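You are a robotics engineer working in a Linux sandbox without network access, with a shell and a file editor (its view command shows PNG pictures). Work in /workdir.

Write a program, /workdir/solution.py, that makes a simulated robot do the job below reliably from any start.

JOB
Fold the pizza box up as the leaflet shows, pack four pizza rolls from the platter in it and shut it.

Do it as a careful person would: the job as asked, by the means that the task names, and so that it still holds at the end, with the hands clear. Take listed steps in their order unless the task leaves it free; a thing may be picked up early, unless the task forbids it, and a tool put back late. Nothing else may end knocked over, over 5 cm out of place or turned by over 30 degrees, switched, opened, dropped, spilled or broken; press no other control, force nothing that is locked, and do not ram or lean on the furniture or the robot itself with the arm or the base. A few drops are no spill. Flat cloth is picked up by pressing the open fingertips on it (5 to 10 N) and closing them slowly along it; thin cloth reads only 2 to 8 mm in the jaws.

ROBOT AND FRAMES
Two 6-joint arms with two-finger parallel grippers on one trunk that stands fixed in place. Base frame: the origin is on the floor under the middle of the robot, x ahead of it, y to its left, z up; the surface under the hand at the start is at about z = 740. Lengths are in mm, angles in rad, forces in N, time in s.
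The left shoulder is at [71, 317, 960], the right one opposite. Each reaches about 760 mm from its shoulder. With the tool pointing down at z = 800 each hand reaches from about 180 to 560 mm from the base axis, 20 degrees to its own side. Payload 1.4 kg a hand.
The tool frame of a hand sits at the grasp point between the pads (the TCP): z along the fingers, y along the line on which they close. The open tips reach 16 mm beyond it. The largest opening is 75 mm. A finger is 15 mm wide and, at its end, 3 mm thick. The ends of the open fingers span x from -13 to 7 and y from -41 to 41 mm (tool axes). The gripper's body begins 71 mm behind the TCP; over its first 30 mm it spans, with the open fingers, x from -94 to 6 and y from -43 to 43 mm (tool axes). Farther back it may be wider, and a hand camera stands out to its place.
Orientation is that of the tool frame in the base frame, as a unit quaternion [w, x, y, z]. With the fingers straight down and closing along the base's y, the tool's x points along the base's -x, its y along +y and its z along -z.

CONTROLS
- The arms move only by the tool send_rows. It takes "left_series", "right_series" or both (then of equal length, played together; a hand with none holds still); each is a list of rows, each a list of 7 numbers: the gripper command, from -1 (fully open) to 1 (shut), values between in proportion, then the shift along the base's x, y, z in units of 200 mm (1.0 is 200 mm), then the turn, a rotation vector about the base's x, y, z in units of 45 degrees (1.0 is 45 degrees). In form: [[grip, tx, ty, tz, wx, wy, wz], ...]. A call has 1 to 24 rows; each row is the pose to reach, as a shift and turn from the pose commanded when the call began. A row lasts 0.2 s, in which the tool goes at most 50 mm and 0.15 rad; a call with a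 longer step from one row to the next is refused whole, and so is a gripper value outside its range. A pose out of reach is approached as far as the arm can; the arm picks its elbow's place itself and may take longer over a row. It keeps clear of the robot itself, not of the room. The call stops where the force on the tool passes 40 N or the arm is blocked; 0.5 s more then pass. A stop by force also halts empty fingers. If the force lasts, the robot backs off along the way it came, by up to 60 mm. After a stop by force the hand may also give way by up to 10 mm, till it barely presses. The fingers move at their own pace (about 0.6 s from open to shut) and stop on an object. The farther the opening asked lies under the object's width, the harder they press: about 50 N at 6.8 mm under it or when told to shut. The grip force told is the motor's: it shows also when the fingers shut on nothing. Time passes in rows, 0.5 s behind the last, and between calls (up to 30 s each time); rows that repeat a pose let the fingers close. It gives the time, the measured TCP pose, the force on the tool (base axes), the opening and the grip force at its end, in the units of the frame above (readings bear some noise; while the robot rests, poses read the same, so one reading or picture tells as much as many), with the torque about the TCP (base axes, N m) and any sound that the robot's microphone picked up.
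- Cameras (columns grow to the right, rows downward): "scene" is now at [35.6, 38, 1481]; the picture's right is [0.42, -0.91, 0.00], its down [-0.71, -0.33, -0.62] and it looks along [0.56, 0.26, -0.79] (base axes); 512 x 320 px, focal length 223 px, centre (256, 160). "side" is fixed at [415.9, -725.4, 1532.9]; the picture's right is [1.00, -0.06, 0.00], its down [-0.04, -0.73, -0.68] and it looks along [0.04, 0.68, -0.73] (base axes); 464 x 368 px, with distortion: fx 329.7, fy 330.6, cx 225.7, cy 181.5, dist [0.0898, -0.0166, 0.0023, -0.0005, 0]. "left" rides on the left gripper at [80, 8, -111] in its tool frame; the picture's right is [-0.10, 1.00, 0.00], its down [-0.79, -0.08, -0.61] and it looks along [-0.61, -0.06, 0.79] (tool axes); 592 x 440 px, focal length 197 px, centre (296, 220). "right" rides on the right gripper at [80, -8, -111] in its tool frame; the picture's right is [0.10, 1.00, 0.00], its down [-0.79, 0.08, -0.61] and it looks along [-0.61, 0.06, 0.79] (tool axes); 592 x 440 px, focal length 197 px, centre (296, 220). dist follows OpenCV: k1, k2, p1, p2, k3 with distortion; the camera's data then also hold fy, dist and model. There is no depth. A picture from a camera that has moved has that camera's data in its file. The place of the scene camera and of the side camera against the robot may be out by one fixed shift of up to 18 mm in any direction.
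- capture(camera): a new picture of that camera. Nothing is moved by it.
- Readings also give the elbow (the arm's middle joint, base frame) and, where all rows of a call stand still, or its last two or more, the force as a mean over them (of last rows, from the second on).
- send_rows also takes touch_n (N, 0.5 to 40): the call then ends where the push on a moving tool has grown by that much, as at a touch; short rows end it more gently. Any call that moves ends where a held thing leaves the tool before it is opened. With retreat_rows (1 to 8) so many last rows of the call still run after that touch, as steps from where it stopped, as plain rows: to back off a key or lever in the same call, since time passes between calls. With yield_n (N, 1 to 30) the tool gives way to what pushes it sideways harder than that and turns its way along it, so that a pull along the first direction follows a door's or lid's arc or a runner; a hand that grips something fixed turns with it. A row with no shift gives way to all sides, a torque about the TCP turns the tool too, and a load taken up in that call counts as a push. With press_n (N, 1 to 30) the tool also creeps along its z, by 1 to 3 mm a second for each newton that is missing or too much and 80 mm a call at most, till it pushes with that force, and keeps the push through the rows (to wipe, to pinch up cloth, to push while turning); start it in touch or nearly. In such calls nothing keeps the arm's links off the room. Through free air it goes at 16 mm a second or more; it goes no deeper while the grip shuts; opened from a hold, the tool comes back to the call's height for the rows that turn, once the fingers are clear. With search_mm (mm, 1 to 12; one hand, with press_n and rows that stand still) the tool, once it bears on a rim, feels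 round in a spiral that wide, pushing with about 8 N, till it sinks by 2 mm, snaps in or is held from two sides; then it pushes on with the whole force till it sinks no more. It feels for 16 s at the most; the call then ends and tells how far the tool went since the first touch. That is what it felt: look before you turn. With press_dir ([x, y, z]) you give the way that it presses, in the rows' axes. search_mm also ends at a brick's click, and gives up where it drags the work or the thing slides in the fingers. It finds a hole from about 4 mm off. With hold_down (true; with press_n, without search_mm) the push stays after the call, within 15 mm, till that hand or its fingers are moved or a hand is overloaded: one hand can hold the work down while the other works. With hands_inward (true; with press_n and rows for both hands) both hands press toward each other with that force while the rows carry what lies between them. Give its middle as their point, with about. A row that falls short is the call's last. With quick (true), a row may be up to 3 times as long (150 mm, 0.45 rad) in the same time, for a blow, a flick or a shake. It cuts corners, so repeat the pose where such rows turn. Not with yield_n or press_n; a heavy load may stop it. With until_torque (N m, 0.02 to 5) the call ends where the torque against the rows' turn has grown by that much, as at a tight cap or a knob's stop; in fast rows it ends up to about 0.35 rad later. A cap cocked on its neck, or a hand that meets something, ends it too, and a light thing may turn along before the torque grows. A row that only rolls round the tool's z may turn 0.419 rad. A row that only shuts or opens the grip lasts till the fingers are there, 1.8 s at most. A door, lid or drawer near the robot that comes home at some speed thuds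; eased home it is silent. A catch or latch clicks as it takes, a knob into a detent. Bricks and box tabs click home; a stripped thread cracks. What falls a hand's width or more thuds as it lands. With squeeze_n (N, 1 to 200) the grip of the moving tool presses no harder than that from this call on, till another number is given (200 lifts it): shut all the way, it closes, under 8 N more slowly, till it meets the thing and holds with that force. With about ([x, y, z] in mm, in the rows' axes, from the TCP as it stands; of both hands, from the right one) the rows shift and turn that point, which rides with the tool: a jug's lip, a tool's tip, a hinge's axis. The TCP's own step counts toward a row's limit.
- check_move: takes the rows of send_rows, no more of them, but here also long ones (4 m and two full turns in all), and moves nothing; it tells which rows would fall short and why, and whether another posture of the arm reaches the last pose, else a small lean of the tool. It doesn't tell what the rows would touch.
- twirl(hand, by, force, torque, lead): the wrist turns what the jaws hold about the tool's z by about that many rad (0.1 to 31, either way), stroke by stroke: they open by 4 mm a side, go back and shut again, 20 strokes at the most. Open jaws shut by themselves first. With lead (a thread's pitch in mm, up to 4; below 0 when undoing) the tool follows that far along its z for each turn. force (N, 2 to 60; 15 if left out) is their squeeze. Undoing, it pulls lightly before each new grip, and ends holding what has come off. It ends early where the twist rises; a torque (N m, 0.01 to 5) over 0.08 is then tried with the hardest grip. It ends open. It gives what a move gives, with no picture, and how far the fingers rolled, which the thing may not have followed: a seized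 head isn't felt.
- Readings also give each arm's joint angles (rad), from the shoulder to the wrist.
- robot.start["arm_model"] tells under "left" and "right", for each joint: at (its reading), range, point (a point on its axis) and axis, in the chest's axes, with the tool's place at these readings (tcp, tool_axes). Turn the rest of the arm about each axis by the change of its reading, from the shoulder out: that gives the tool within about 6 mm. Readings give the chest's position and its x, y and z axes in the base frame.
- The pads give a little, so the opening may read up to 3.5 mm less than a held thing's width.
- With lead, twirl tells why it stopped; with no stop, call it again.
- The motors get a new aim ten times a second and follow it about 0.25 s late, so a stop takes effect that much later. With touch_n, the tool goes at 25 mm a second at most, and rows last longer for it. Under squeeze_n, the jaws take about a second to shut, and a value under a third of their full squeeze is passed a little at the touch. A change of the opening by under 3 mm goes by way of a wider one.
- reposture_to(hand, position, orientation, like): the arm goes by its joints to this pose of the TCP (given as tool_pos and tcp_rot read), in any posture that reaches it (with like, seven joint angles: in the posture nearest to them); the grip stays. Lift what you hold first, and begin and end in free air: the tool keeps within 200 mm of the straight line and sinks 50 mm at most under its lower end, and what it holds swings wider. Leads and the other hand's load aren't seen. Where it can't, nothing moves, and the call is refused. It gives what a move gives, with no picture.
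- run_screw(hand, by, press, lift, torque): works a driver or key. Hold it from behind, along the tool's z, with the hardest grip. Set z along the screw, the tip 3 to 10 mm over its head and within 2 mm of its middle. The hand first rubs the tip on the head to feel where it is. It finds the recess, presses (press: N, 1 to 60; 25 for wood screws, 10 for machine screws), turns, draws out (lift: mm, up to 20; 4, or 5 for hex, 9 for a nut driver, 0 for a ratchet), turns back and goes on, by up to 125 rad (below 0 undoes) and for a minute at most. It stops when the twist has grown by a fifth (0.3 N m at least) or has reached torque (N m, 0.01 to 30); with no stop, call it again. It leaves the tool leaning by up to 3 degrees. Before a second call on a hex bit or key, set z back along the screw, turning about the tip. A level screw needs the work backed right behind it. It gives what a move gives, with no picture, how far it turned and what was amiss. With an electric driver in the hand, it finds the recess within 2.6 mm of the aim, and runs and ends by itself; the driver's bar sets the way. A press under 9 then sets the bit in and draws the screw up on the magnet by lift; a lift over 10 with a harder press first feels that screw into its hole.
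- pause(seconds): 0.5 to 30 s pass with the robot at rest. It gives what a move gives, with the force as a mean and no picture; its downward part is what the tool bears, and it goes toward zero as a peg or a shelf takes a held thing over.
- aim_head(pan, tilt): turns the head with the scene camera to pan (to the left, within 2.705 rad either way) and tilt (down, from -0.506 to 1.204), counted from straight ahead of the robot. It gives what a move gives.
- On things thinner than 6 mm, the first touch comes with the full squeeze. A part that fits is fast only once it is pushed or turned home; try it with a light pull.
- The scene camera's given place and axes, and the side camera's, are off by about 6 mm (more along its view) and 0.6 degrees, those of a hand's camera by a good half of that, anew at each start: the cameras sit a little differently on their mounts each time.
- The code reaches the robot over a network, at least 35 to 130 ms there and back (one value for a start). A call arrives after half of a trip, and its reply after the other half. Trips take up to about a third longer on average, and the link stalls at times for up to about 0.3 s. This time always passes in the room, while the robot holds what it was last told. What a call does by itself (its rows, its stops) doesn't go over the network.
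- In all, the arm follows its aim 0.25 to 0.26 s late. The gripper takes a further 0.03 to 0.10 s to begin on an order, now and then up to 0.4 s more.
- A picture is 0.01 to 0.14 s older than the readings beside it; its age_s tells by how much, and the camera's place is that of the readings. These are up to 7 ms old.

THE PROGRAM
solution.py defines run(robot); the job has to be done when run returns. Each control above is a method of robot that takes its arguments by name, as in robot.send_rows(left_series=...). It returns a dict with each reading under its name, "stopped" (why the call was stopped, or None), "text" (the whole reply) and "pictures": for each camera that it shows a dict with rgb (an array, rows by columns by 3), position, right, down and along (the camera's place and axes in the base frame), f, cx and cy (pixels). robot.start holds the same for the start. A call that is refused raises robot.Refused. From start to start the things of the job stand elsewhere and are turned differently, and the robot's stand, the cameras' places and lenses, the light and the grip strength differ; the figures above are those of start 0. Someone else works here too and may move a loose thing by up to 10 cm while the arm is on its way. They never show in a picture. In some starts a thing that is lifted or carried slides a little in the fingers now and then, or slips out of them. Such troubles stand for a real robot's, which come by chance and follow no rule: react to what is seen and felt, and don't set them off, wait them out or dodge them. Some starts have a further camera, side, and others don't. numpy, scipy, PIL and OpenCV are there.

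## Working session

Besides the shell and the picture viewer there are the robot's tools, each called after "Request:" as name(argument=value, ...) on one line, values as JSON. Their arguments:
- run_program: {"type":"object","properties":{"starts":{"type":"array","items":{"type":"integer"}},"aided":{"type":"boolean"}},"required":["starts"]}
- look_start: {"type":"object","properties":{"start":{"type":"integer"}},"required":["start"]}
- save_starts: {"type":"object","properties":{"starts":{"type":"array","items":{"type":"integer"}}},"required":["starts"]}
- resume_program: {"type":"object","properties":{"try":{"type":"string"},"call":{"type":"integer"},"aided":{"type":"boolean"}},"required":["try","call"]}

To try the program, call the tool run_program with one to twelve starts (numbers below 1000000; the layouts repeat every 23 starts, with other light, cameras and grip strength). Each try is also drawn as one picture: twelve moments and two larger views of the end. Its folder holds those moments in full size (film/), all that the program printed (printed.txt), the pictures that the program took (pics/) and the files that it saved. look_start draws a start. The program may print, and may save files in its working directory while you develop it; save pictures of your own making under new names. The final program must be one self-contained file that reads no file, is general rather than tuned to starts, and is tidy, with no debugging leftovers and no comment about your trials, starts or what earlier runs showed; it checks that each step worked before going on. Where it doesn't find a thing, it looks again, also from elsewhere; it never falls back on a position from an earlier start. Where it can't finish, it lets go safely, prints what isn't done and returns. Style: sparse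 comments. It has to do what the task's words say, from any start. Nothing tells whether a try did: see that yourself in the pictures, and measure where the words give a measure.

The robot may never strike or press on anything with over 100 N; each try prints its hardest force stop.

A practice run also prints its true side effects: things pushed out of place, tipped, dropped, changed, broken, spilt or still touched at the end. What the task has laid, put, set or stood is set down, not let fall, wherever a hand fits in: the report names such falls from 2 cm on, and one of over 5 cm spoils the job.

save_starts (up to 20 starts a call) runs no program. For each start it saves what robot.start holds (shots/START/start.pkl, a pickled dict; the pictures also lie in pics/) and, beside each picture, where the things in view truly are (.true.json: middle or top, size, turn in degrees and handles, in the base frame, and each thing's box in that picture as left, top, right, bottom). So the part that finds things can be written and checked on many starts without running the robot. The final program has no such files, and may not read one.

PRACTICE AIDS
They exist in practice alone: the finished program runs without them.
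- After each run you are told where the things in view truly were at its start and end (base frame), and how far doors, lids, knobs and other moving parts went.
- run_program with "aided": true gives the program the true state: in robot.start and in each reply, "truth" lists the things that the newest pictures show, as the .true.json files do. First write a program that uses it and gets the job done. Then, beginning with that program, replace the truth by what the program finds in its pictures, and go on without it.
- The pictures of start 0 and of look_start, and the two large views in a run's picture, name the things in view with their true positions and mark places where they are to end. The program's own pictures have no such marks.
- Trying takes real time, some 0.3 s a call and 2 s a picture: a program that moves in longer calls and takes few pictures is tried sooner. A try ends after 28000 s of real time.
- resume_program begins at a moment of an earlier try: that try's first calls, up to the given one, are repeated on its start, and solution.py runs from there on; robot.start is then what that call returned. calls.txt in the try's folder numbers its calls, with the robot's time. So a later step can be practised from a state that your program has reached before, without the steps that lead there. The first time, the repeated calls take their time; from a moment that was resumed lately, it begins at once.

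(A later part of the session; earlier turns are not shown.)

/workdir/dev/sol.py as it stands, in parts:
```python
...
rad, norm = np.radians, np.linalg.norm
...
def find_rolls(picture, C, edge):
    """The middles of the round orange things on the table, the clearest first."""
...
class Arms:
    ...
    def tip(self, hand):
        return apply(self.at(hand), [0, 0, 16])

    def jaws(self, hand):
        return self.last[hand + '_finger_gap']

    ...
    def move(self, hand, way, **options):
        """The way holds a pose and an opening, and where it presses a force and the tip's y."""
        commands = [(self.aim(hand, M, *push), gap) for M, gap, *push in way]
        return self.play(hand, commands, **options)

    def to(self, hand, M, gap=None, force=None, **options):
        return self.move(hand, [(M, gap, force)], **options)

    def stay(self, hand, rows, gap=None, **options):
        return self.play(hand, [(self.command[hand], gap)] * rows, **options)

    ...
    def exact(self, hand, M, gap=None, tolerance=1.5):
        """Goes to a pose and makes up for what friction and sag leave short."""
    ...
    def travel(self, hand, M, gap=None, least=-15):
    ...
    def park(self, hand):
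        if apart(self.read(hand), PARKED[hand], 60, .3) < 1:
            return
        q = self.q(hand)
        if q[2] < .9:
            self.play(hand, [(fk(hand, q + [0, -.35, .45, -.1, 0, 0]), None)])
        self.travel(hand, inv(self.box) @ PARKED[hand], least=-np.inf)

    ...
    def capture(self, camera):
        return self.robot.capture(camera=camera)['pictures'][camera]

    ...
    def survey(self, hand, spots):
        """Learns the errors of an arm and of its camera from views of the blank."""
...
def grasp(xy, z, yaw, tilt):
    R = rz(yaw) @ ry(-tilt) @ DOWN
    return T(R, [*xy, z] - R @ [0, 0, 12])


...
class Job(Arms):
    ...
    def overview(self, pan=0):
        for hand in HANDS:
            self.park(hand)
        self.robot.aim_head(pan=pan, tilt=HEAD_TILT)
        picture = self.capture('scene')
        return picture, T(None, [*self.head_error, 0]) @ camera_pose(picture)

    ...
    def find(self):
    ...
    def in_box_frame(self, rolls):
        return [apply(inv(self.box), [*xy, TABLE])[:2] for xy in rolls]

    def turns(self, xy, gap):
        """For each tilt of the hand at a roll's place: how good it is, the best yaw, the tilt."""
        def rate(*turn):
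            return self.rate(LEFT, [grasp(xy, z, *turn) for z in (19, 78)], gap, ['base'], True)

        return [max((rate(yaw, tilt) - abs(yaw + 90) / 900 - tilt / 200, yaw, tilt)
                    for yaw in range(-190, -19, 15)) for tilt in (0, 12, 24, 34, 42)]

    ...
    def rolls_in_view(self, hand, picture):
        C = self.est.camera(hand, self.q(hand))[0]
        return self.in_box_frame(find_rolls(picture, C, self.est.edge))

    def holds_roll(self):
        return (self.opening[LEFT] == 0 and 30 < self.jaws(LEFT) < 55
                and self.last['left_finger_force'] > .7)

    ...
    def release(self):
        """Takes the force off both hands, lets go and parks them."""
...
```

```bash
cd /workdir; for r in $(ls -d runs/07[0-8]_start* | sed 's/_start.*//' | sort -u); do echo "== $r: $(ls -d ${r}_start* | wc -l) $(grep -l ROLL ${r}_start*/out.txt 2>/dev/null | wc -l)"; done; grep -h -A4 "ROLL" runs/07[4-7]_start*/out.txt | cut -c1-170 | head -120
```

```text
== runs/070: 6 0
== runs/071: 1 0
== runs/072: 1 0
== runs/073: 5 0
== runs/074: 8 0
== runs/075: 12 0
== runs/076: 8 7
== runs/077: 12 0
== runs/078: 8 8
ROLL [528 306] N 6 yaw -90 tilt 12 0.6
   42 [ 361. -136.] z9 46.3/8.9 42.1/4.6 42.1/4.6 42.1/5.0
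   58 [ 362. -139.] z11 45.8/8.2 41.8/5.1 41.8/5.6 41.8/5.7
   71 [ 362. -141.] z12 43.2/8.0 42.4/4.5 42.4/5.0 42.4/4.2
ROLL [448 340] N 2 yaw -90 tilt 0 0.71
   87 [404. -63.] z9 47.6/5.3 46.8/2.1 46.8/1.6 46.8/1.8
   101 [403. -65.] z11 44.5/5.0 44.2/3.0 44.2/3.0 44.2/2.0
   > 110 147.2  l ['stopped in row 3 (left hand): the held thing left the tool; the commanded pose is now the measured one']
   116 [402. -63.] z10 50.5/2.9 50.5/2.2 50.0/0.0 4.1/0.1
ROLL [570 396] N 3 yaw -90 tilt 24 0.26
   131 [ 441. -184.] z9 47.0/4.4 42.5/3.7 42.6/4.7 42.6/4.9
   146 [ 441. -184.] z13 46.6/3.7 42.2/4.2 42.2/5.4 42.2/4.9
   160 [ 441. -184.] z10 46.6/8.9 44.4/3.0 44.4/3.0 44.4/2.9
ROLL [488 430] N 4.5 yaw -135 tilt 0 0.63
   174 [ 484. -111.] z9 45.7/2.1 42.6/5.1 42.6/5.1 42.5/5.1
   189 [ 482. -113.] z10 44.8/9.0 43.8/3.6 43.8/3.5 43.8/3.3
   202 [ 482. -113.] z9 45.6/4.7 42.0/4.6 42.0/5.0 42.0/4.9
END 204 254.3 box[451 -81 741],8,0 
--
ROLL [300 176] N 3 yaw -90 tilt 0 0.97
   40 [259.  19.] z8 46.4/1.6 43.3/4.4 43.3/4.0 43.3/3.9
   53 [261.  19.] z8 46.7/6.4 46.0/2.1 46.0/2.4 46.0/2.1
   66 [261.  19.] z11 46.0/3.4 45.2/2.7 45.2/1.9 45.2/2.9
ROLL [388 186] N 4.5 yaw -90 tilt 0 0.94
   82 [268. -67.] z9 46.4/1.7 43.3/3.9 43.3/4.3 43.3/4.1
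   97 [268. -69.] z11 47.9/1.2 44.5/3.2 44.5/3.2 44.5/3.7
   112 [266. -69.] z9 45.2/4.8 40.3/14.1 40.7/6.0 40.7/5.4
ROLL [290 268] N 6 yaw -105 tilt 0 0.97
   128 [351.  28.] z10 43.3/4.4 43.3/3.7 43.3/3.8 43.3/4.0
   141 [351.  24.] z9 45.6/10.7 41.0/6.2 41.0/5.6 41.0/5.7
   154 [351.  24.] z11 44.8/11.9 38.8/7.2 38.8/7.0 38.8/7.0
ROLL [376 280] N 2 yaw -90 tilt 0 0.93
   169 [362. -58.] z9 47.9/6.3 47.1/1.6 47.1/1.9 47.1/2.0
   182 [362. -60.] z11 47.5/4.3 46.7/2.8 46.7/1.6 46.7/2.0
   195 [362. -60.] z10 48.6/9.9 47.1/1.7 47.1/1.2 47.1/1.4
END 197 265.2 box[354 -84 741],1,0 
--
ROLL [446 146] N 4.5 yaw -90 tilt 0 0.88
   36 [ 317. -286.] z11 46.7/3.4 43.0/4.5 43.0/4.1 43.0/3.8
   49 [ 319. -284.] z10 46.0/7.2 41.9/5.3 41.9/5.0 41.9/5.1
   62 [ 319. -284.] z9 45.3/8.9 44.2/2.8 44.2/2.5 44.2/2.9
ROLL [364 192] N 6 yaw -90 tilt 0 0.82
   75 [ 402. -248.] z11 43.5/5.1 39.8/7.1 39.8/6.9 39.8/7.1
   87 [ 402. -248.] z10 44.2/10.3 39.8/5.9 39.8/6.8 39.8/6.6
   99 [ 402. -248.] z11 44.4/10.2 40.0/6.2 40.0/6.3 40.0/6.6
ROLL [488 220] N 2 yaw -90 tilt 0 0.87
   113 [ 353. -364.] z11 46.2/2.1 46.2/1.6 46.2/2.3 46.2/1.5
   126 [ 353. -364.] z10 46.7/7.9 44.9/2.6 44.9/2.4 44.9/3.1
   140 [ 355. -365.] z9 46.5/2.5 46.2/1.7 46.2/1.6 46.2/2.1
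ROLL [406 268] N 3 yaw -90 tilt 0 0.71
   154 [ 438. -326.] z9 47.8/10.0 45.3/2.5 45.3/2.5 45.3/2.2
   167 [ 440. -327.] z9 47.8/2.0 44.4/3.0 44.4/3.1 44.4/2.7
   180 [ 441. -328.] z10 45.5/8.3 44.4/2.9 44.4/3.0 44.4/2.7
END 182 230.6 box[ 403 -276  741],38,0 
--
ROLL [604 112] N 2 yaw -90 tilt 34 0.53
   > 29 58.1  l ['stopped in row 3 (left hand): the held thing left the tool; the commanded pose is now the measured one']
   38 [380. -23.] z26 38.5/3.4 38.3/1.7 0.0/15.0 0.0/32.2
   53 [375. -10.] z10 46.2/6.4 45.5/2.4 45.5/2.9 45.5/2.5
   67 [375. -10.] z12 46.6/5.4 46.0/1.7 46.0/2.6 46.0/2.6
ROLL [548 178] N 3 yaw -90 tilt 24 0.64
   85 [423.  51.] z12 46.6/3.5 43.1/4.4 43.1/4.4 43.1/4.4
   98 [423.  51.] z10 47.3/6.6 42.5/5.5 42.5/5.3 42.5/5.6
   114 [423.  49.] z13 47.1/5.8 42.0/5.4 42.0/5.8 42.0/5.3
ROLL [676 172] N 4.5 yaw -90 tilt 42 0.44
  unseen
ROLL [622 238] N 6 yaw -90 tilt 34 0.53
   132 [501.   2.] z11 42.7/7.3 42.2/4.9 42.2/4.4 42.2/4.6
   145 [500.  -1.] z11 44.2/8.6 39.6/8.1 39.6/7.8 39.6/8.3
   161 [500.  -1.] z14 45.3/2.3 42.0/3.5 42.0/3.7 42.0/4.3
END 163 212.3 box[ 450 -240  741],-21,0 
--
ROLL [374 126] N 4.5 yaw -120 tilt 0 0.94
   39 [382.  -1.] z10 45.3/4.2 41.9/5.4 37.8/12.8 37.5/6.6
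   52 [380.  -3.] z9 41.5/5.3 38.1/5.5 38.1/5.6 38.1/5.3
   65 [378.  -3.] z9 42.5/1.9 39.1/4.0 39.1/3.9 39.1/4.0
ROLL [466 144] N 6 yaw -120 tilt 0 0.95
   79 [385. -98.] z10 42.8/6.5 42.5/5.1 42.5/5.8 42.5/5.3
   94 [385. -98.] z12 45.6/5.2 42.2/5.7 42.2/5.8 42.2/5.6
   107 [383. -97.] z8 45.6/3.0 42.5/5.1 42.5/4.9 42.5/5.1
ROLL [354 210] N 2 yaw -90 tilt 0 0.98
   > 116 150.7  l ['stopped in row 3 (left hand): the held thing left the tool; the commanded pose is now the measured one']
   123 [470.  -1.] z9 48.0/8.0 46.8/1.7 20.5/0.1 0.0/0.0
   136 [446.   1.] z10 47.1/5.5 46.5/2.1 46.5/1.6 46.5/2.4
   149 [445.  -1.] z9 47.4/10.6 45.0/2.4 45.0/2.9 45.0/2.8
ROLL [448 230] N 3 yaw -90 tilt 0 0.99
   163 [473. -96.] z9 46.8/2.9 43.1/4.2 43.1/4.5 43.1/4.6
   176 [472. -97.] z9 48.4/1.3 45.0/3.0 45.0/3.1 45.0/3.2
   190 [472. -97.] z9 46.5/2.2 42.8/5.4 42.8/4.6 42.8/4.9
END 192 236.3 box[ 450 -257  741],11,0 
--
ROLL [554 212] N 2 yaw -90 tilt 24 0.73
   42 [308.   8.] z9 47.9/6.9 46.6/2.2 46.6/1.3 46.6/2.2
   55 [308.   8.] z11 47.3/6.5 46.2/2.5 46.2/1.8 46.2/2.3
   68 [308.   8.] z10 47.9/9.0 46.6/1.3 46.6/1.2 46.6/1.4
ROLL [494 268] N 3 yaw -135 tilt 0 0.79
   82 [341.  87.] z10 46.2/3.3 42.5/5.2 42.5/5.2 42.5/4.9
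   97 [338.  84.] z10 46.2/3.9 45.9/2.2 45.9/1.6 45.9/1.8
   110 [334.  83.] z8 44.2/3.9 44.2/2.5 44.2/2.9 44.2/3.4
ROLL [622 290] N 4.5 yaw -90 tilt 34 0.34
   125 [392. -32.] z11 44.9/4.7 40.8/5.9 40.8/6.1 40.8/6.4
   140 [390. -33.] z9 44.5/4.6 40.5/6.0 40.5/5.9 40.5/6.0
   154 [388. -31.] z11 44.5/5.2 41.1/5.6 41.1/5.0 41.1/5.3
ROLL [544 338] N 6 yaw -90 tilt 24 0.69
   170 [424.  44.] z9 45.2/5.1 39.4/6.0 39.4/4.6 39.4/5.0
   183 [424.  46.] z10 42.5/5.4 35.4/5.8 35.7/6.5 35.7/6.4
   197 [421.  47.] z10 38.4/4.4 35.0/6.1 35.0/6.8 35.0/6.3
END 199 256.5 box[503 -91 741],-14,0 
--
ROLL [488  84] N 2 yaw -135 tilt 12 0.76
   40 [ 208. -199.] z10 47.8/8.7 46.5/1.9 46.5/1.9 46.5/2.4
   53 [ 207. -201.] z10 47.8/5.9 46.8/1.3 46.8/1.7 46.8/2.5
   66 [ 207. -201.] z9 47.5/3.1 47.5/1.5 47.5/1.3 47.5/2.1
ROLL [418 130] N 3 yaw -90 tilt 0 0.83
   80 [ 286. -167.] z11 46.5/10.9 45.0/2.5 45.0/2.7 45.0/2.3
   93 [ 287. -165.] z9 44.8/6.5 44.2/3.4 44.2/3.2 44.2/3.4
   106 [ 289. -166.] z9 47.8/1.4 44.2/3.6 44.2/3.3 44.2/4.1
ROLL [540 160] N 4.5 yaw -30 tilt 0 0.68
   120 [ 243. -284.] z11 45.5/4.4 41.8/5.4 41.8/6.0 41.8/5.5
   133 [ 247. -286.] z10 45.2/10.5 44.0/2.9 44.0/3.2 44.0/2.7
```

```bash
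cd /workdir; python3 - <<'E'
import glob,re
for d in sorted(glob.glob('runs/079_start*')):
    L=[l.split() for l in open(d+'/calls.txt') if l[0].isdigit()]
    t=[float(l[1]) for l in L]; n=[l[3] for l in L]
    # carry segments begin with aim_head in the second half
    idx=[i for i,x in enumerate(n) if x=='aim_head']
    print(d)
    for a,b in zip(idx,idx[1:]):
        seg=[(n[i],t[i]-t[i-1]) for i in range(a+2,b)]
        if 6<len(seg)<32 and sum(x=='capture' for x,_ in seg) in (2,3):
            print('  ',a+1,' '.join('C' if x=='capture' else f'{dt:.1f}' for x,dt in seg))
E
```

```text
runs/079_start100
   508 5.2 C 1.0 0.8 0.8 C 1.0 2.2 0.8 0.8 0.8 1.2 2.0 C 2.2 2.4 0.8 0.7 1.2 1.4 1.0 3.7 3.4
   539 5.5 C 1.1 0.8 0.7 C 1.0 2.4 0.8 0.8 0.8 1.2 2.0 C 3.5 2.2 0.8 0.8 1.1 1.4 1.0 1.0 4.8
   564 4.8 C 1.0 0.8 0.8 C 1.0 2.4 0.8 0.8 0.8 1.2 2.0 C 3.8 1.6 0.8 0.8 1.2 1.3 1.0 3.4 3.4
   589 4.5 C 1.1 0.8 C 1.0 2.3 0.8 0.8 0.9 1.2 2.3 C 1.5 1.8 0.9 1.2 1.4 1.0 3.8 3.4
runs/079_start101
   409 5.5 C 1.0 0.8 C 1.0 2.1 0.8 0.7 0.8 1.1 2.0 C 1.0 2.1 0.9 0.7 0.8 1.2 1.3 1.0 0.9 3.4 3.4
   435 5.4 C 0.9 0.8 0.7 0.8 C 1.0 2.2 1.3 0.7 0.8 1.1 2.0 C 2.6 2.1 0.8 0.8 0.7 1.2 1.3 1.0 1.0 3.5 3.6
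   463 5.1 C 1.1 0.7 0.8 0.7 C 1.0 2.4 1.2 0.8 0.7 1.2 1.9 C 2.0 1.5 0.8 1.1 1.4 1.0 3.2 3.1
   488 4.7 C 1.0 0.7 0.8 0.7 C 1.0 2.3 0.8 0.7 0.8 1.2 1.9 C 2.7 1.6 0.8 0.8 0.8 1.1 1.4 0.9 3.4 3.4
runs/079_start102
   471 5.1 C 1.0 0.9 C 1.0 2.6 1.3 0.8 0.8 1.2 2.0 C 0.9 2.2 0.8 0.8 1.1 1.9 1.0 3.2 3.2
   495 5.3 C 1.1 0.7 0.9 C 1.0 2.3 0.7 0.8 0.8 1.2 2.0 C 1.8 2.3 0.8 0.8 1.2 1.4 1.0 3.4 3.4
   520 4.9 C 1.1 0.7 0.8 C 1.1 2.2 0.7 0.9 0.8 1.2 2.0 C 2.1 1.7 0.7 0.8 1.2 1.9 0.9 5.5
   544 4.9 C 1.1 0.8 C 1.0 2.2 1.3 0.8 0.8 1.2 1.9 C 1.4 1.6 0.8 0.8 1.2 1.4 1.0 3.2 3.2
runs/079_start103
   406 5.4 C 1.1 0.8 0.8 C 1.0 2.2 0.8 0.9 0.8 1.2 2.0 C 1.7 2.2 0.9 0.9 1.2 1.4 1.0 1.2 3.6 3.5
   432 4.7 C 1.1 0.8 0.8 C 1.0 2.2 0.8 0.9 0.8 1.2 2.0 C 3.9 2.2 0.8 1.0 1.3 1.4 1.0 1.0 4.8
   457 4.8 C 1.0 0.9 0.8 C 1.0 2.6 0.8 0.8 0.9 1.2 2.0 C 2.3 1.6 0.8 0.8 0.8 1.2 1.4 1.2 3.4 3.2
   483 4.9 C 1.1 0.8 0.8 C 1.0 4.0
   493 5.2 C 1.0 0.8 0.8 C 1.1 2.6 0.8 0.8 0.9 1.2 2.0 C 2.0 1.6 0.8 0.8 0.8 1.3 1.8 1.0 1.2 3.5 3.4
runs/079_start92
   434 4.2 C 1.1 0.8 C 1.2 4.0
   443 2.8 C 1.1 0.8 C 1.0 2.4 0.8 0.8 0.8 1.2 2.6 C 1.8 2.4 0.8 0.8 1.2 1.4 1.1 3.4 3.4
   467 3.5 C 1.1 0.8 0.8 C 1.0 2.4 0.8 0.8 0.9 1.2 2.8 C 3.2 2.2 0.8 1.2 1.4 1.0 3.6 3.4
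   491 3.7 C 1.0 0.8 C 1.1 2.2 1.4 0.8 0.8 1.2 3.3 C 3.4 1.8 0.8 1.2 1.4 1.1 3.4 3.2
   514 3.5 C 1.2 0.8 C 1.1 2.2 1.3 0.9 0.8 1.2 3.2 C 2.5 1.6 0.8 1.3 1.4 1.1 1.0 3.2 3.3
runs/079_start93
   662 5.0 C 1.0 0.8 0.8 C 1.1 2.2 0.7 0.8 0.8 1.1 1.6 C 1.1 2.1 0.8 0.8 1.1 1.4 1.0 3.3 3.4
   687 5.0 C 1.0 0.8 C 1.0 2.2 0.7 0.8 0.8 1.1 2.0 C 1.3 2.4 0.7 0.8 0.8 1.1 1.4 1.0 3.7 3.3
   712 4.0 C 1.0 0.8 C 1.0 2.1 1.4 0.8 0.8 1.1 2.2 C 1.2 1.8 0.8 0.8 1.2 1.4 0.9 3.4 3.2
   736 4.4 C 1.0 0.7 C 1.0 2.2 1.3 0.8 0.7 1.2 2.3 C 2.8 2.0 0.8 0.8 0.7 1.2 1.3 1.0 3.6 3.5
runs/079_start94
   379 4.8 C 1.0 C 1.0 2.2 0.7 0.8 0.8 1.2 1.9 C 1.1 2.4 0.7 1.2 1.4 1.0 3.4 3.3
   401 4.9 C 1.0 0.8 C 1.0 2.1 0.8 0.8 0.8 1.1 2.0 C 2.4 2.2 0.8 0.8 1.1 1.4 1.0 3.6 3.6
   425 4.1 C 1.0 C 1.0 2.1 1.3 1.3 1.2 1.1 0.8 3.8
   439 4.2 C 1.0 0.8 C 1.0 2.6 0.8 0.7 0.8 1.2 2.2 C 4.2 1.5 0.8 1.2 1.4 0.9 3.4 3.2
   462 4.6 C 1.0 0.8 0.8 C 1.1 2.1 0.8 0.8 0.8 1.1 2.6 C 7.7 1.7 0.8 1.2 1.4 1.0 4.6
runs/079_start95
   404 4.8 C 1.1 0.8 C 1.1 2.0 0.8 0.8 0.9 1.2 2.0 C 1.2 2.2 0.9 1.2 1.5 1.1 3.4 3.6
   427 4.7 C 1.1 0.9 C 1.0 2.3 1.4 0.8 0.8 1.3 2.3 C 2.7 2.2 0.9 0.8 1.2 1.4 1.0 3.7 3.4
   451 4.2 C 1.1 0.8 C 1.1 2.2 1.4 1.2 1.2 1.0 3.8
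   465 4.3 C 1.2 0.9 C 1.0 2.9 1.5 0.9 0.8 1.3 2.4 C 2.9 1.8 0.8 0.9 1.2 1.2 1.0 3.5 3.4
   489 4.6 C 1.0 0.9 C 1.0 2.3 0.8 0.8 0.9 1.2 2.7 C 3.5 1.7 0.8 1.3 1.4 1.0 4.5
runs/079_start96
   400 5.3 C 1.1 0.8 0.8 C 1.0 2.2 1.3 0.8 0.8 1.2 2.0 C 0.9 2.4 0.7 0.8 0.9 1.2 1.4 1.0 3.5 3.4
   426 5.4 C 1.0 0.8 0.8 0.8 C 1.1 2.2 1.3 0.8 0.8 1.2 2.0 C 1.5 2.2 0.8 0.8 1.2 1.4 1.0 3.7 3.6
   452 4.9 C 1.1 0.8 C 1.0 2.2 0.8 0.8 0.8 1.3 2.0 C 2.1 1.9 0.8 0.8 1.3 1.4 1.0 3.4 3.2
   476 4.2 C 1.1 0.8 0.8 0.8 C 1.0 2.2 0.8 0.8 0.8 1.3 3.6 C 2.8 1.6 0.8 0.8 1.2 1.4 1.0 1.0 3.7 3.4
runs/079_start97
   439 5.3 C 1.0 0.8 0.8 C 1.1 2.7 1.5 0.8 0.7 1.2 2.2 C 1.4 2.1 0.8 1.2 1.3 1.0 1.0 3.4 3.1
   464 5.2 C 1.0 0.8 C 1.0 2.2 0.8 0.7 0.8 1.1 2.0 C 1.1 2.3 0.8 0.8 1.2 1.4 0.9 3.6 3.4
   488 4.4 C 1.0 0.7 C 1.0 4.2
   497 4.7 C 1.0 0.7 C 1.0 2.2 1.3 0.8 0.7 1.2 2.0 C 1.9 1.6 0.8 0.7 1.2 1.4 0.9 1.0 3.2 3.2
   522 4.1 C 1.0 0.9 C 1.0 2.4 0.7 0.8 0.8 1.2 3.1 C 2.2 1.6 0.7 0.8 1.2 1.4 0.9 1.0 3.4 3.1
runs/079_start98
   395 4.4 C 1.1 0.8 C 1.1 2.2 0.8 0.8 0.8 1.2 2.2 C 0.9 2.4 0.8 1.2 1.4 1.0 3.5 3.5
   418 4.2 C 1.0 0.8 C 1.1 2.2 0.8 0.8 0.8 1.1 2.4 C 1.4 2.2 0.8 0.8 1.2 1.4 1.0 3.6 3.6
   442 4.2 C 1.0 0.8 0.8 C 1.1 2.2 2.4 1.2 1.2 0.8 4.0
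   457 4.3 C 1.1 0.8 C 1.0 2.8 1.4 1.2 1.2 0.8 4.0
   471 4.1 C 1.0 0.9 0.8 C 1.1 2.6 0.8 0.8 0.8 1.2 2.8 C 2.0 1.8 0.8 0.8 1.2 1.4 1.0 3.2 3.2
   496 3.9 C 1.1 0.8 0.8 C 1.0 2.6 0.7 0.9 0.8 1.2 3.0 C 1.4 1.6 0.8 0.7 0.9 1.2 1.4 1.0 3.6 3.4
runs/079_start99
   438 4.8 C 0.9 C 1.0 2.1 1.4 0.8 0.7 1.2 2.0 C 1.0 2.2 0.7 0.8 1.2 1.4 1.0 3.3 3.4
   461 4.8 C 1.0 C 1.1 2.7 0.8 0.7 0.8 1.2 1.9 C 2.1 2.1 0.8 0.8 1.1 1.4 0.9 3.6 3.6
   484 4.1 C 1.0 C 1.0 2.4 0.7 0.8 0.8 1.1 2.2 C 3.0 1.6 0.7 0.8 1.2 1.3 1.0 3.4 3.1
   507 4.7 C 1.1 C 1.0 2.2 0.7 0.8 0.8 1.1 2.6 C 3.0 1.8 0.8 0.7 0.8 1.1 1.4 1.0 3.3 3.4
```

```bash
cd /workdir; cat > dev/x_roll.py <<'E'
s.find()
s.park(RIGHT)
s.survey(LEFT, [(100, 10, 60, 15), (110, 30, 90, 25), (150, 0, 60, 35)])
s.park(LEFT)
rolls=find_rolls(*s.overview(0), s.est.edge)
if len(rolls)<4: rolls=find_rolls(*s.overview(.45), s.est.edge)
places=s.in_box_frame(rolls); order=np.argsort([norm(p) for p in places]); off=int(abs(s.est.x[0]))%4
rng=np.random.default_rng(off)
for i,k in enumerate(order):
    V=(2,1.5,2,2.4)[(i+off)%4]; roll=places[k]; s.rolls=rolls[:k]+rolls[k+1:]
    sc,*turn=max(s.turns(roll,72))
    print('ROLL',np.int_(rolls[k]),V,turn,round(sc,2))
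    if sc<-9: continue
    try:
      again=True
      for rep in range(7):
        if again:
            s.travel(LEFT, grasp(roll, 85, *turn), 72)
            r=next((xy for xy in s.rolls_in_view(LEFT, s.capture(LEFT)) if norm(xy - roll) < 40), None)
            if r is None: print('  unseen'); break
            roll=r
            s.exact(LEFT, grasp(roll, 42, *turn), 72, 2)
        here=roll+(0 if again else rng.uniform(-2.5,2.5,2))
        s.to(LEFT, grasp(here, 13, *turn), step=15)
        out=[f'z{s.tip(LEFT)[2]:.0f}']; t=[s.last['t']]
        def g(tag='',out=out,t=t):
            out.append(f"{tag}{s.jaws(LEFT)}/{s.last['left_finger_force']:.1f}({s.last['t']-t[0]:.1f})"); t[0]=s.last['t']
        s.stay(LEFT, 1, 0, squeeze_n=V); g()
        s.stay(LEFT, 1); g('|')
        s.to(LEFT, grasp(here, 45, *turn), step=15); g()
        s.move(LEFT,[(grasp(here+[-50,40], 50, *turn),None),(grasp(here, 36, *turn),None)],step=30); g()
        again=not s.holds_roll() or rep==3
        s.to(LEFT, grasp(here, 13, *turn), step=12); g()
        s.stay(LEFT, 2, 72, squeeze_n=200)
        s.to(LEFT, grasp(roll, 85 if again else 42, *turn))
        print('  G',V,*out)
    except Stuck as e: print('  stuck',e)
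s.release()
E
dev/cfg code=x_roll.py dump=0
```

```text
(no output)
```

Request:
run_program(starts=[91,92,93,94,95,96,97,98,99,100,101,102])

```text
start 91: the program ran to its end; ended at 346 s after 258 calls; force stops 0; side effects: none; picture: runs/080_start91/film.png
truly, at the start (base frame, mm): pizza box middle [445.0, -63.0, 741.0], turned 179.0 degrees; pizza roll middle [505.0, 269.0, 754.0], turned 85.0 degrees; pizza box inside top [445.0, -65.0, 743.0], turned 179.0 degrees; pizza roll middle [583.0, 305.0, 754.0], turned 5.0 degrees; pizza roll middle [466.0, 355.0, 754.0], turned -75.0 degrees; pizza roll middle [544.0, 390.0, 754.0], turned -155.0 degrees; pizza box right side middle [329.0, -62.0, 741.0], turned to 0.0 degrees (shut 90.0, open 0.0); pizza box right front ear middle [331.0, 61.0, 741.0], turned to -0.0 degrees (shut 90.0, open 0.0); pizza box front wall middle [446.0, 58.0, 741.0], turned to -0.0 degrees (shut 90.0, open 0.0); pizza box right back ear middle [328.0, -182.0, 741.0], turned to 0.0 degrees (shut 90.0, open 0.0); pizza box wall top middle [447.0, 85.0, 741.0], turned to -0.0 degrees (shut 90.0, open 0.0); pizza box inner wall middle [447.0, 112.0, 741.0], turned to 0.0 degrees (shut 90.0, open 0.0); pizza box back wall middle [443.0, -184.0, 741.0], turned to -0.0 degrees (shut 90.0, open 0.0); pizza box left side middle [561.0, -65.0, 741.0], turned to 0.0 degrees (shut 90.0, open 0.0); pizza box left front ear middle [562.0, 58.0, 741.0], turned to -0.0 degrees (shut 90.0, open 0.0); pizza box right lid wing middle [336.0, -301.0, 741.0], turned to 0.0 degrees (shut 90.0, open 0.0)
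truly, at the end (base frame, mm): pizza box middle [445.0, -63.0, 741.0], turned 179.0 degrees; pizza roll middle [502.0, 267.0, 754.0], turned 83.0 degrees; pizza box inside top [445.0, -65.0, 743.0], turned 179.0 degrees; pizza roll middle [553.0, 265.0, 754.0], turned -23.0 degrees; pizza roll middle [474.0, 350.0, 754.0], turned -73.0 degrees; pizza roll middle [547.0, 388.0, 754.0], turned -150.0 degrees; pizza box lid flap middle [441.0, -410.0, 741.0], turned to 0.0 degrees (shut 90.0, open 0.0); pizza box right lid wing middle [336.0, -301.0, 741.0], turned to 0.0 degrees (shut 90.0, open 0.0); pizza box lid middle [442.0, -299.0, 741.0], turned to 0.0 degrees (shut 90.0, open 0.0)
truly, parts that move: pizza box right side turns from 90 (shut) to 0 (open) degrees: 0 at the start, 0 to 0 on the way, 0 at the end; pizza box right front ear turns from 90 (shut) to 0 (open) degrees: -0 at the start, -0 to -0 on the way, -0 at the end; pizza box front wall turns from 90 (shut) to 0 (open) degrees: -0 at the start, -0 to -0 on the way, -0 at the end; pizza box right back ear turns from 90 (shut) to 0 (open) degrees: 0 at the start, 0 to 0 on the way, 0 at the end; pizza box wall top turns from 90 (shut) to 0 (open) degrees: -0 at the start, -0 to -0 on the way, -0 at the end; pizza box inner wall turns from 90 (shut) to 0 (open) degrees: 0 at the start, 0 to 0 on the way, 0 at the end; pizza box back wall turns from 90 (shut) to 0 (open) degrees: -0 at the start, -0 to -0 on the way, -0 at the end; pizza box left side turns from 90 (shut) to 0 (open) degrees: 0 at the start, 0 to 0 on the way, 0 at the end

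start 92: the program ran to its end; ended at 381 s after 286 calls; force stops 0; side effects: none; picture: runs/080_start92/film.png
truly, at the start (base frame, mm): pizza box middle [451.0, -81.0, 741.0], turned -172.0 degrees; pizza roll middle [540.0, 298.0, 754.0], turned 57.0 degrees; pizza box inside top [451.0, -82.0, 743.0], turned -172.0 degrees; pizza roll middle [577.0, 384.0, 754.0], turned -143.0 degrees; pizza roll middle [461.0, 332.0, 754.0], turned -23.0 degrees; pizza roll middle [498.0, 418.0, 754.0], turned 137.0 degrees; pizza box right front ear middle [320.0, 26.0, 741.0], turned to -0.0 degrees (shut 90.0, open 0.0); pizza box right side middle [336.0, -96.0, 741.0], turned to 0.0 degrees (shut 90.0, open 0.0); pizza box front wall middle [435.0, 39.0, 741.0], turned to -0.0 degrees (shut 90.0, open 0.0); pizza box wall top middle [432.0, 66.0, 741.0], turned to -0.0 degrees (shut 90.0, open 0.0); pizza box inner wall middle [428.0, 93.0, 741.0], turned to 0.0 degrees (shut 90.0, open 0.0); platter middle [519.0, 358.0, 745.0], turned -23.0 degrees; pizza box right back ear middle [352.0, -215.0, 741.0], turned to 0.0 degrees (shut 90.0, open 0.0); pizza box left front ear middle [550.0, 56.0, 741.0], turned to -0.0 degrees (shut 90.0, open 0.0); pizza box back wall middle [467.0, -200.0, 741.0], turned to -0.0 degrees (shut 90.0, open 0.0); pizza box left side middle [566.0, -65.0, 741.0], turned to 0.0 degrees (shut 90.0, open 0.0)
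truly, at the end (base frame, mm): pizza box middle [451.0, -81.0, 741.0], turned -172.0 degrees; pizza roll middle [536.0, 291.0, 754.0], turned 54.0 degrees; pizza box inside top [451.0, -82.0, 743.0], turned -172.0 degrees; pizza roll middle [465.0, 333.0, 754.0], turned -28.0 degrees; pizza roll middle [573.0, 384.0, 754.0], turned -142.0 degrees; pizza roll middle [506.0, 413.0, 754.0], turned 136.0 degrees; pizza box right lid wing middle [377.0, -332.0, 741.0], turned to 0.0 degrees (shut 90.0, open 0.0); pizza box lid flap middle [496.0, -425.0, 741.0], turned to 0.0 degrees (shut 90.0, open 0.0); pizza box lid middle [482.0, -315.0, 741.0], turned to 0.0 degrees (shut 90.0, open 0.0); platter middle [519.0, 358.0, 745.0], turned -23.0 degrees
truly, parts that move: pizza box right front ear turns from 90 (shut) to 0 (open) degrees: -0 at the start, -0 to -0 on the way, -0 at the end; pizza box right side turns from 90 (shut) to 0 (open) degrees: 0 at the start, 0 to 0 on the way, 0 at the end; pizza box front wall turns from 90 (shut) to 0 (open) degrees: -0 at the start, -0 to -0 on the way, -0 at the end; pizza box wall top turns from 90 (shut) to 0 (open) degrees: -0 at the start, -0 to -0 on the way, -0 at the end; pizza box inner wall turns from 90 (shut) to 0 (open) degrees: 0 at the start, 0 to 0 on the way, 0 at the end; pizza box right back ear turns from 90 (shut) to 0 (open) degrees: 0 at the start, 0 to 0 on the way, 0 at the end; pizza box left front ear turns from 90 (shut) to 0 (open) degrees: -0 at the start, -0 to -0 on the way, -0 at the end; pizza box back wall turns from 90 (shut) to 0 (open) degrees: -0 at the start, -0 to -0 on the way, -0 at the end

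start 93: the program ran to its end; ended at 298 s after 228 calls; force stops 0; side effects: none; picture: runs/080_start93/film.png
truly, at the start (base frame, mm): pizza box middle [354.0, -84.0, 741.0], turned -179.0 degrees; pizza roll middle [319.0, 268.0, 754.0], turned 167.0 degrees; pizza box inside top [354.0, -86.0, 743.0], turned -179.0 degrees; pizza roll middle [405.0, 278.0, 754.0], turned -113.0 degrees; pizza roll middle [331.0, 175.0, 754.0], turned 7.0 degrees; pizza roll middle [416.0, 185.0, 754.0], turned 87.0 degrees; pizza box right side middle [238.0, -86.0, 741.0], turned to 0.0 degrees (shut 90.0, open 0.0); pizza box right front ear middle [237.0, 37.0, 741.0], turned to -0.0 degrees (shut 90.0, open 0.0); pizza box right back ear middle [240.0, -206.0, 741.0], turned to 0.0 degrees (shut 90.0, open 0.0); pizza box front wall middle [352.0, 37.0, 741.0], turned to -0.0 degrees (shut 90.0, open 0.0); platter middle [368.0, 226.0, 745.0], turned 7.0 degrees; pizza box back wall middle [355.0, -205.0, 741.0], turned to -0.0 degrees (shut 90.0, open 0.0); pizza box inner wall middle [352.0, 91.0, 741.0], turned to 0.0 degrees (shut 90.0, open 0.0); pizza box wall top middle [352.0, 64.0, 741.0], turned to -0.0 degrees (shut 90.0, open 0.0); pizza box left side middle [469.0, -83.0, 741.0], turned to 0.0 degrees (shut 90.0, open 0.0); pizza box left front ear middle [468.0, 40.0, 741.0], turned to -0.0 degrees (shut 90.0, open 0.0)
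truly, at the end (base frame, mm): pizza box middle [354.0, -84.0, 741.0], turned -179.0 degrees; pizza roll middle [370.0, 226.0, 754.0], turned 5.0 degrees; pizza box inside top [354.0, -86.0, 743.0], turned -179.0 degrees; pizza roll middle [421.0, 186.0, 754.0], turned 83.0 degrees; pizza roll middle [323.0, 268.0, 754.0], turned 165.0 degrees; pizza roll middle [407.0, 280.0, 754.0], turned -115.0 degrees; pizza box lid flap middle [358.0, -431.0, 741.0], turned to 0.0 degrees (shut 90.0, open 0.0); pizza box right lid wing middle [251.0, -325.0, 741.0], turned to 0.0 degrees (shut 90.0, open 0.0); pizza box lid middle [357.0, -320.0, 741.0], turned to 0.0 degrees (shut 90.0, open 0.0); pizza box left lid wing middle [462.0, -322.0, 741.0], turned to 0.0 degrees (shut 90.0, open 0.0)
truly, parts that move: pizza box right side turns from 90 (shut) to 0 (open) degrees: 0 at the start, 0 to 0 on the way, 0 at the end; pizza box right front ear turns from 90 (shut) to 0 (open) degrees: -0 at the start, -0 to -0 on the way, -0 at the end; pizza box right back ear turns from 90 (shut) to 0 (open) degrees: 0 at the start, 0 to 0 on the way, 0 at the end; pizza box front wall turns from 90 (shut) to 0 (open) degrees: -0 at the start, -0 to -0 on the way, -0 at the end; pizza box back wall turns from 90 (shut) to 0 (open) degrees: -0 at the start, -0 to -0 on the way, -0 at the end; pizza box inner wall turns from 90 (shut) to 0 (open) degrees: 0 at the start, 0 to 0 on the way, 0 at the end; pizza box wall top turns from 90 (shut) to 0 (open) degrees: -0 at the start, -0 to -0 on the way, -0 at the end; pizza box left side turns from 90 (shut) to 0 (open) degrees: 0 at the start, 0 to 0 on the way, 0 at the end

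start 94: the program ran to its end; ended at 295 s after 222 calls; force stops 0; side effects: none; picture: runs/080_start94/film.png
truly, at the start (base frame, mm): pizza box middle [414.0, -140.0, 741.0], turned -169.0 degrees; pizza roll middle [436.0, 171.0, 754.0], turned -20.0 degrees; pizza box inside top [414.0, -141.0, 743.0], turned -169.0 degrees; pizza roll middle [549.0, 230.0, 754.0], turned -140.0 degrees; pizza roll middle [468.0, 259.0, 754.0], turned 140.0 degrees; pizza roll middle [516.0, 142.0, 754.0], turned 60.0 degrees; pizza box right side middle [300.0, -162.0, 741.0], turned to 0.0 degrees (shut 90.0, open 0.0); pizza box right front ear middle [277.0, -42.0, 741.0], turned to -0.0 degrees (shut 90.0, open 0.0); pizza box front wall middle [391.0, -21.0, 741.0], turned to -0.0 degrees (shut 90.0, open 0.0); pizza box wall top middle [385.0, 6.0, 741.0], turned to -0.0 degrees (shut 90.0, open 0.0); pizza box inner wall middle [380.0, 32.0, 741.0], turned to 0.0 degrees (shut 90.0, open 0.0); platter middle [492.0, 200.0, 745.0], turned -20.0 degrees; pizza box right back ear middle [323.0, -280.0, 741.0], turned to 0.0 degrees (shut 90.0, open 0.0); pizza box back wall middle [437.0, -258.0, 741.0], turned to -0.0 degrees (shut 90.0, open 0.0); pizza box left side middle [527.0, -118.0, 741.0], turned to 0.0 degrees (shut 90.0, open 0.0); pizza box left front ear middle [504.0, 3.0, 741.0], turned to -0.0 degrees (shut 90.0, open 0.0)
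truly, at the end (base frame, mm): pizza box middle [414.0, -140.0, 741.0], turned -169.0 degrees; pizza roll middle [516.0, 140.0, 754.0], turned 62.0 degrees; pizza box inside top [414.0, -141.0, 743.0], turned -169.0 degrees; pizza roll middle [542.0, 229.0, 754.0], turned -129.0 degrees; pizza roll middle [474.0, 256.0, 754.0], turned 141.0 degrees; pizza roll middle [464.0, 180.0, 754.0], turned -7.0 degrees; pizza box right lid wing middle [356.0, -395.0, 741.0], turned to 0.0 degrees (shut 90.0, open 0.0); pizza box lid flap middle [480.0, -481.0, 741.0], turned to 0.0 degrees (shut 90.0, open 0.0); pizza box lid middle [459.0, -372.0, 741.0], turned to 0.0 degrees (shut 90.0, open 0.0); pizza box right back ear middle [323.0, -280.0, 741.0], turned to 0.0 degrees (shut 90.0, open 0.0)
truly, parts that move: pizza box right side turns from 90 (shut) to 0 (open) degrees: 0 at the start, 0 to 0 on the way, 0 at the end; pizza box right front ear turns from 90 (shut) to 0 (open) degrees: -0 at the start, -0 to -0 on the way, -0 at the end; pizza box front wall turns from 90 (shut) to 0 (open) degrees: -0 at the start, -0 to -0 on the way, -0 at the end; pizza box wall top turns from 90 (shut) to 0 (open) degrees: -0 at the start, -0 to -0 on the way, -0 at the end; pizza box inner wall turns from 90 (shut) to 0 (open) degrees: 0 at the start, 0 to 0 on the way, 0 at the end; pizza box right back ear turns from 90 (shut) to 0 (open) degrees: 0 at the start, 0 to 0 on the way, 0 at the end; pizza box back wall turns from 90 (shut) to 0 (open) degrees: -0 at the start, -0 to -0 on the way, -0 at the end; pizza box left side turns from 90 (shut) to 0 (open) degrees: 0 at the start, 0 to 0 on the way, 0 at the end

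start 95: the program ran to its end; ended at 29 s after 15 calls; force stops 0; side effects: none; picture: runs/080_start95/film.png
truly, at the start (base frame, mm): pizza box middle [484.0, -270.0, 741.0], turned 137.0 degrees; pizza roll middle [625.0, 213.0, 754.0], turned 44.0 degrees; pizza box inside top [483.0, -271.0, 743.0], turned 137.0 degrees; pizza roll middle [588.0, 136.0, 754.0], turned 124.0 degrees; pizza roll middle [503.0, 178.0, 754.0], turned -36.0 degrees; pizza roll middle [541.0, 255.0, 754.0], turned -116.0 degrees; pizza box right side middle [399.0, -191.0, 741.0], turned to 0.0 degrees (shut 90.0, open 0.0); pizza box right front ear middle [483.0, -102.0, 741.0], turned to -0.0 degrees (shut 90.0, open 0.0); pizza box right back ear middle [318.0, -279.0, 741.0], turned to 0.0 degrees (shut 90.0, open 0.0); pizza box front wall middle [566.0, -182.0, 741.0], turned to -0.0 degrees (shut 90.0, open 0.0); pizza box back wall middle [402.0, -358.0, 741.0], turned to -0.0 degrees (shut 90.0, open 0.0); pizza box wall top middle [585.0, -161.0, 741.0], turned to -0.0 degrees (shut 90.0, open 0.0); pizza box right lid wing middle [244.0, -373.0, 741.0], turned to 0.0 degrees (shut 90.0, open 0.0); pizza box inner wall middle [603.0, -142.0, 741.0], turned to 0.0 degrees (shut 90.0, open 0.0); pizza box lid middle [323.0, -443.0, 741.0], turned to 0.0 degrees (shut 90.0, open 0.0); pizza box left side middle [569.0, -349.0, 741.0], turned to 0.0 degrees (shut 90.0, open 0.0)
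truly, at the end (base frame, mm): pizza box middle [484.0, -270.0, 741.0], turned 137.0 degrees; pizza roll middle [625.0, 213.0, 754.0], turned 44.0 degrees; pizza box inside top [483.0, -271.0, 743.0], turned 137.0 degrees; pizza roll middle [588.0, 136.0, 754.0], turned 124.0 degrees; pizza roll middle [503.0, 178.0, 754.0], turned -36.0 degrees; pizza roll middle [541.0, 255.0, 754.0], turned -116.0 degrees; pizza box lid flap middle [248.0, -524.0, 741.0], turned to 0.0 degrees (shut 90.0, open 0.0); pizza box left lid wing middle [399.0, -517.0, 741.0], turned to 0.0 degrees (shut 90.0, open 0.0); pizza box lid middle [323.0, -443.0, 741.0], turned to 0.0 degrees (shut 90.0, open 0.0); pizza box right lid wing middle [244.0, -373.0, 741.0], turned to 0.0 degrees (shut 90.0, open 0.0); pizza box back wall middle [402.0, -358.0, 741.0], turned to -0.0 degrees (shut 90.0, open 0.0); pizza box left back ear middle [487.0, -437.0, 741.0], turned to 0.0 degrees (shut 90.0, open 0.0); pizza box right back ear middle [318.0, -279.0, 741.0], turned to 0.0 degrees (shut 90.0, open 0.0)
truly, parts that move: pizza box right side turns from 90 (shut) to 0 (open) degrees: 0 at the start, 0 to 0 on the way, 0 at the end; pizza box right front ear turns from 90 (shut) to 0 (open) degrees: -0 at the start, -0 to -0 on the way, -0 at the end; pizza box right back ear turns from 90 (shut) to 0 (open) degrees: 0 at the start, 0 to 0 on the way, 0 at the end; pizza box front wall turns from 90 (shut) to 0 (open) degrees: -0 at the start, -0 to -0 on the way, -0 at the end; pizza box back wall turns from 90 (shut) to 0 (open) degrees: -0 at the start, -0 to -0 on the way, -0 at the end; pizza box wall top turns from 90 (shut) to 0 (open) degrees: -0 at the start, -0 to -0 on the way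, -0 at the end; pizza box right lid wing turns from 90 (shut) to 0 (open) degrees: 0 at the start, 0 to 0 on the way, 0 at the end; pizza box inner wall turns from 90 (shut) to 0 (open) degrees: 0 at the start, 0 to 0 on the way, 0 at the end

start 96: the program ran to its end; ended at 25 s after 15 calls; force stops 0; side effects: none; picture: runs/080_start96/film.png
truly, at the start (base frame, mm): pizza box middle [438.0, -247.0, 741.0], turned 149.0 degrees; pizza roll middle [436.0, 162.0, 754.0], turned -67.0 degrees; pizza box inside top [437.0, -249.0, 743.0], turned 149.0 degrees; pizza roll middle [557.0, 120.0, 754.0], turned 173.0 degrees; pizza roll middle [470.0, 83.0, 754.0], turned 13.0 degrees; pizza roll middle [522.0, 199.0, 754.0], turned 93.0 degrees; pizza box right side middle [339.0, -188.0, 741.0], turned to 0.0 degrees (shut 90.0, open 0.0); pizza box right front ear middle [402.0, -83.0, 741.0], turned to -0.0 degrees (shut 90.0, open 0.0); pizza box right back ear middle [277.0, -291.0, 741.0], turned to 0.0 degrees (shut 90.0, open 0.0); pizza box front wall middle [500.0, -143.0, 741.0], turned to -0.0 degrees (shut 90.0, open 0.0); pizza box back wall middle [376.0, -351.0, 741.0], turned to -0.0 degrees (shut 90.0, open 0.0); pizza box wall top middle [514.0, -120.0, 741.0], turned to -0.0 degrees (shut 90.0, open 0.0); pizza box inner wall middle [528.0, -97.0, 741.0], turned to 0.0 degrees (shut 90.0, open 0.0); pizza box right lid wing middle [225.0, -399.0, 741.0], turned to 0.0 degrees (shut 90.0, open 0.0); pizza box left side middle [537.0, -306.0, 741.0], turned to 0.0 degrees (shut 90.0, open 0.0); pizza box lid middle [317.0, -450.0, 741.0], turned to 0.0 degrees (shut 90.0, open 0.0)
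truly, at the end (base frame, mm): pizza box middle [438.0, -247.0, 741.0], turned 149.0 degrees; pizza roll middle [436.0, 162.0, 754.0], turned -67.0 degrees; pizza box inside top [437.0, -249.0, 743.0], turned 149.0 degrees; pizza roll middle [557.0, 120.0, 754.0], turned 173.0 degrees; pizza roll middle [470.0, 83.0, 754.0], turned 13.0 degrees; pizza roll middle [522.0, 199.0, 754.0], turned 93.0 degrees; pizza box lid flap middle [260.0, -545.0, 741.0], turned to 0.0 degrees (shut 90.0, open 0.0); pizza box lid middle [317.0, -450.0, 741.0], turned to 0.0 degrees (shut 90.0, open 0.0); pizza box right lid wing middle [225.0, -399.0, 741.0], turned to 0.0 degrees (shut 90.0, open 0.0); pizza box left lid wing middle [406.0, -507.0, 741.0], turned to 0.0 degrees (shut 90.0, open 0.0); pizza box back wall middle [376.0, -351.0, 741.0], turned to -0.0 degrees (shut 90.0, open 0.0); pizza box right back ear middle [277.0, -291.0, 741.0], turned to 0.0 degrees (shut 90.0, open 0.0); pizza box left back ear middle [476.0, -410.0, 741.0], turned to 0.0 degrees (shut 90.0, open 0.0)
truly, parts that move: pizza box right side turns from 90 (shut) to 0 (open) degrees: 0 at the start, 0 to 0 on the way, 0 at the end; pizza box right front ear turns from 90 (shut) to 0 (open) degrees: -0 at the start, -0 to -0 on the way, -0 at the end; pizza box right back ear turns from 90 (shut) to 0 (open) degrees: 0 at the start, 0 to 0 on the way, 0 at the end; pizza box front wall turns from 90 (shut) to 0 (open) degrees: -0 at the start, -0 to -0 on the way, -0 at the end; pizza box back wall turns from 90 (shut) to 0 (open) degrees: -0 at the start, -0 to -0 on the way, -0 at the end; pizza box wall top turns from 90 (shut) to 0 (open) degrees: -0 at the start, -0 to -0 on the way,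 -0 at the end; pizza box inner wall turns from 90 (shut) to 0 (open) degrees: 0 at the start, 0 to 0 on the way, 0 at the end; pizza box right lid wing turns from 90 (shut) to 0 (open) degrees: 0 at the start, 0 to 0 on the way, 0 at the end

start 97: the program ran to its end; ended at 31 s after 15 calls; force stops 0; side effects: none; picture: runs/080_start97/film.png
truly, at the start (base frame, mm): pizza box middle [442.0, -213.0, 741.0], turned 136.0 degrees; pizza roll middle [499.0, 132.0, 754.0], turned 73.0 degrees; pizza box inside top [441.0, -214.0, 743.0], turned 136.0 degrees; pizza roll middle [525.0, 214.0, 754.0], turned 153.0 degrees; pizza roll middle [410.0, 160.0, 754.0], turned -127.0 degrees; pizza roll middle [435.0, 242.0, 754.0], turned -47.0 degrees; pizza box right side middle [359.0, -132.0, 741.0], turned to 0.0 degrees (shut 90.0, open 0.0); pizza box right front ear middle [444.0, -44.0, 741.0], turned to -0.0 degrees (shut 90.0, open 0.0); pizza box right back ear middle [275.0, -218.0, 741.0], turned to 0.0 degrees (shut 90.0, open 0.0); platter middle [467.0, 187.0, 745.0], turned 73.0 degrees; pizza box front wall middle [526.0, -126.0, 741.0], turned to -0.0 degrees (shut 90.0, open 0.0); pizza box back wall middle [358.0, -299.0, 741.0], turned to -0.0 degrees (shut 90.0, open 0.0); pizza box wall top middle [545.0, -107.0, 741.0], turned to -0.0 degrees (shut 90.0, open 0.0); pizza box inner wall middle [564.0, -87.0, 741.0], turned to 0.0 degrees (shut 90.0, open 0.0); pizza box right lid wing middle [199.0, -311.0, 741.0], turned to 0.0 degrees (shut 90.0, open 0.0); pizza box left side middle [525.0, -293.0, 741.0], turned to 0.0 degrees (shut 90.0, open 0.0)
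truly, at the end (base frame, mm): pizza box middle [442.0, -213.0, 741.0], turned 136.0 degrees; pizza roll middle [499.0, 132.0, 754.0], turned 73.0 degrees; pizza box inside top [441.0, -214.0, 743.0], turned 136.0 degrees; pizza roll middle [525.0, 214.0, 754.0], turned 153.0 degrees; pizza roll middle [410.0, 160.0, 754.0], turned -127.0 degrees; pizza roll middle [435.0, 242.0, 754.0], turned -47.0 degrees; pizza box lid flap middle [200.0, -462.0, 741.0], turned to 0.0 degrees (shut 90.0, open 0.0); pizza box left lid wing middle [351.0, -458.0, 741.0], turned to 0.0 degrees (shut 90.0, open 0.0); pizza box lid middle [277.0, -382.0, 741.0], turned to 0.0 degrees (shut 90.0, open 0.0); pizza box right lid wing middle [199.0, -311.0, 741.0], turned to 0.0 degrees (shut 90.0, open 0.0); pizza box left back ear middle [441.0, -379.0, 741.0], turned to 0.0 degrees (shut 90.0, open 0.0); pizza box back wall middle [358.0, -299.0, 741.0], turned to -0.0 degrees (shut 90.0, open 0.0); pizza box right back ear middle [275.0, -218.0, 741.0], turned to 0.0 degrees (shut 90.0, open 0.0)
truly, parts that move: pizza box right side turns from 90 (shut) to 0 (open) degrees: 0 at the start, 0 to 0 on the way, 0 at the end; pizza box right front ear turns from 90 (shut) to 0 (open) degrees: -0 at the start, -0 to -0 on the way, -0 at the end; pizza box right back ear turns from 90 (shut) to 0 (open) degrees: 0 at the start, 0 to 0 on the way, 0 at the end; pizza box front wall turns from 90 (shut) to 0 (open) degrees: -0 at the start, -0 to -0 on the way, -0 at the end; pizza box back wall turns from 90 (shut) to 0 (open) degrees: -0 at the start, -0 to -0 on the way, -0 at the end; pizza box wall top turns from 90 (shut) to 0 (open) degrees: -0 at the start, -0 to -0 on the way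, -0 at the end; pizza box inner wall turns from 90 (shut) to 0 (open) degrees: 0 at the start, 0 to 0 on the way, 0 at the end; pizza box right lid wing turns from 90 (shut) to 0 (open) degrees: 0 at the start, 0 to 0 on the way, 0 at the end

start 98: the program ran to its end; ended at 382 s after 287 calls; force stops 0; side effects: none; picture: runs/080_start98/film.png
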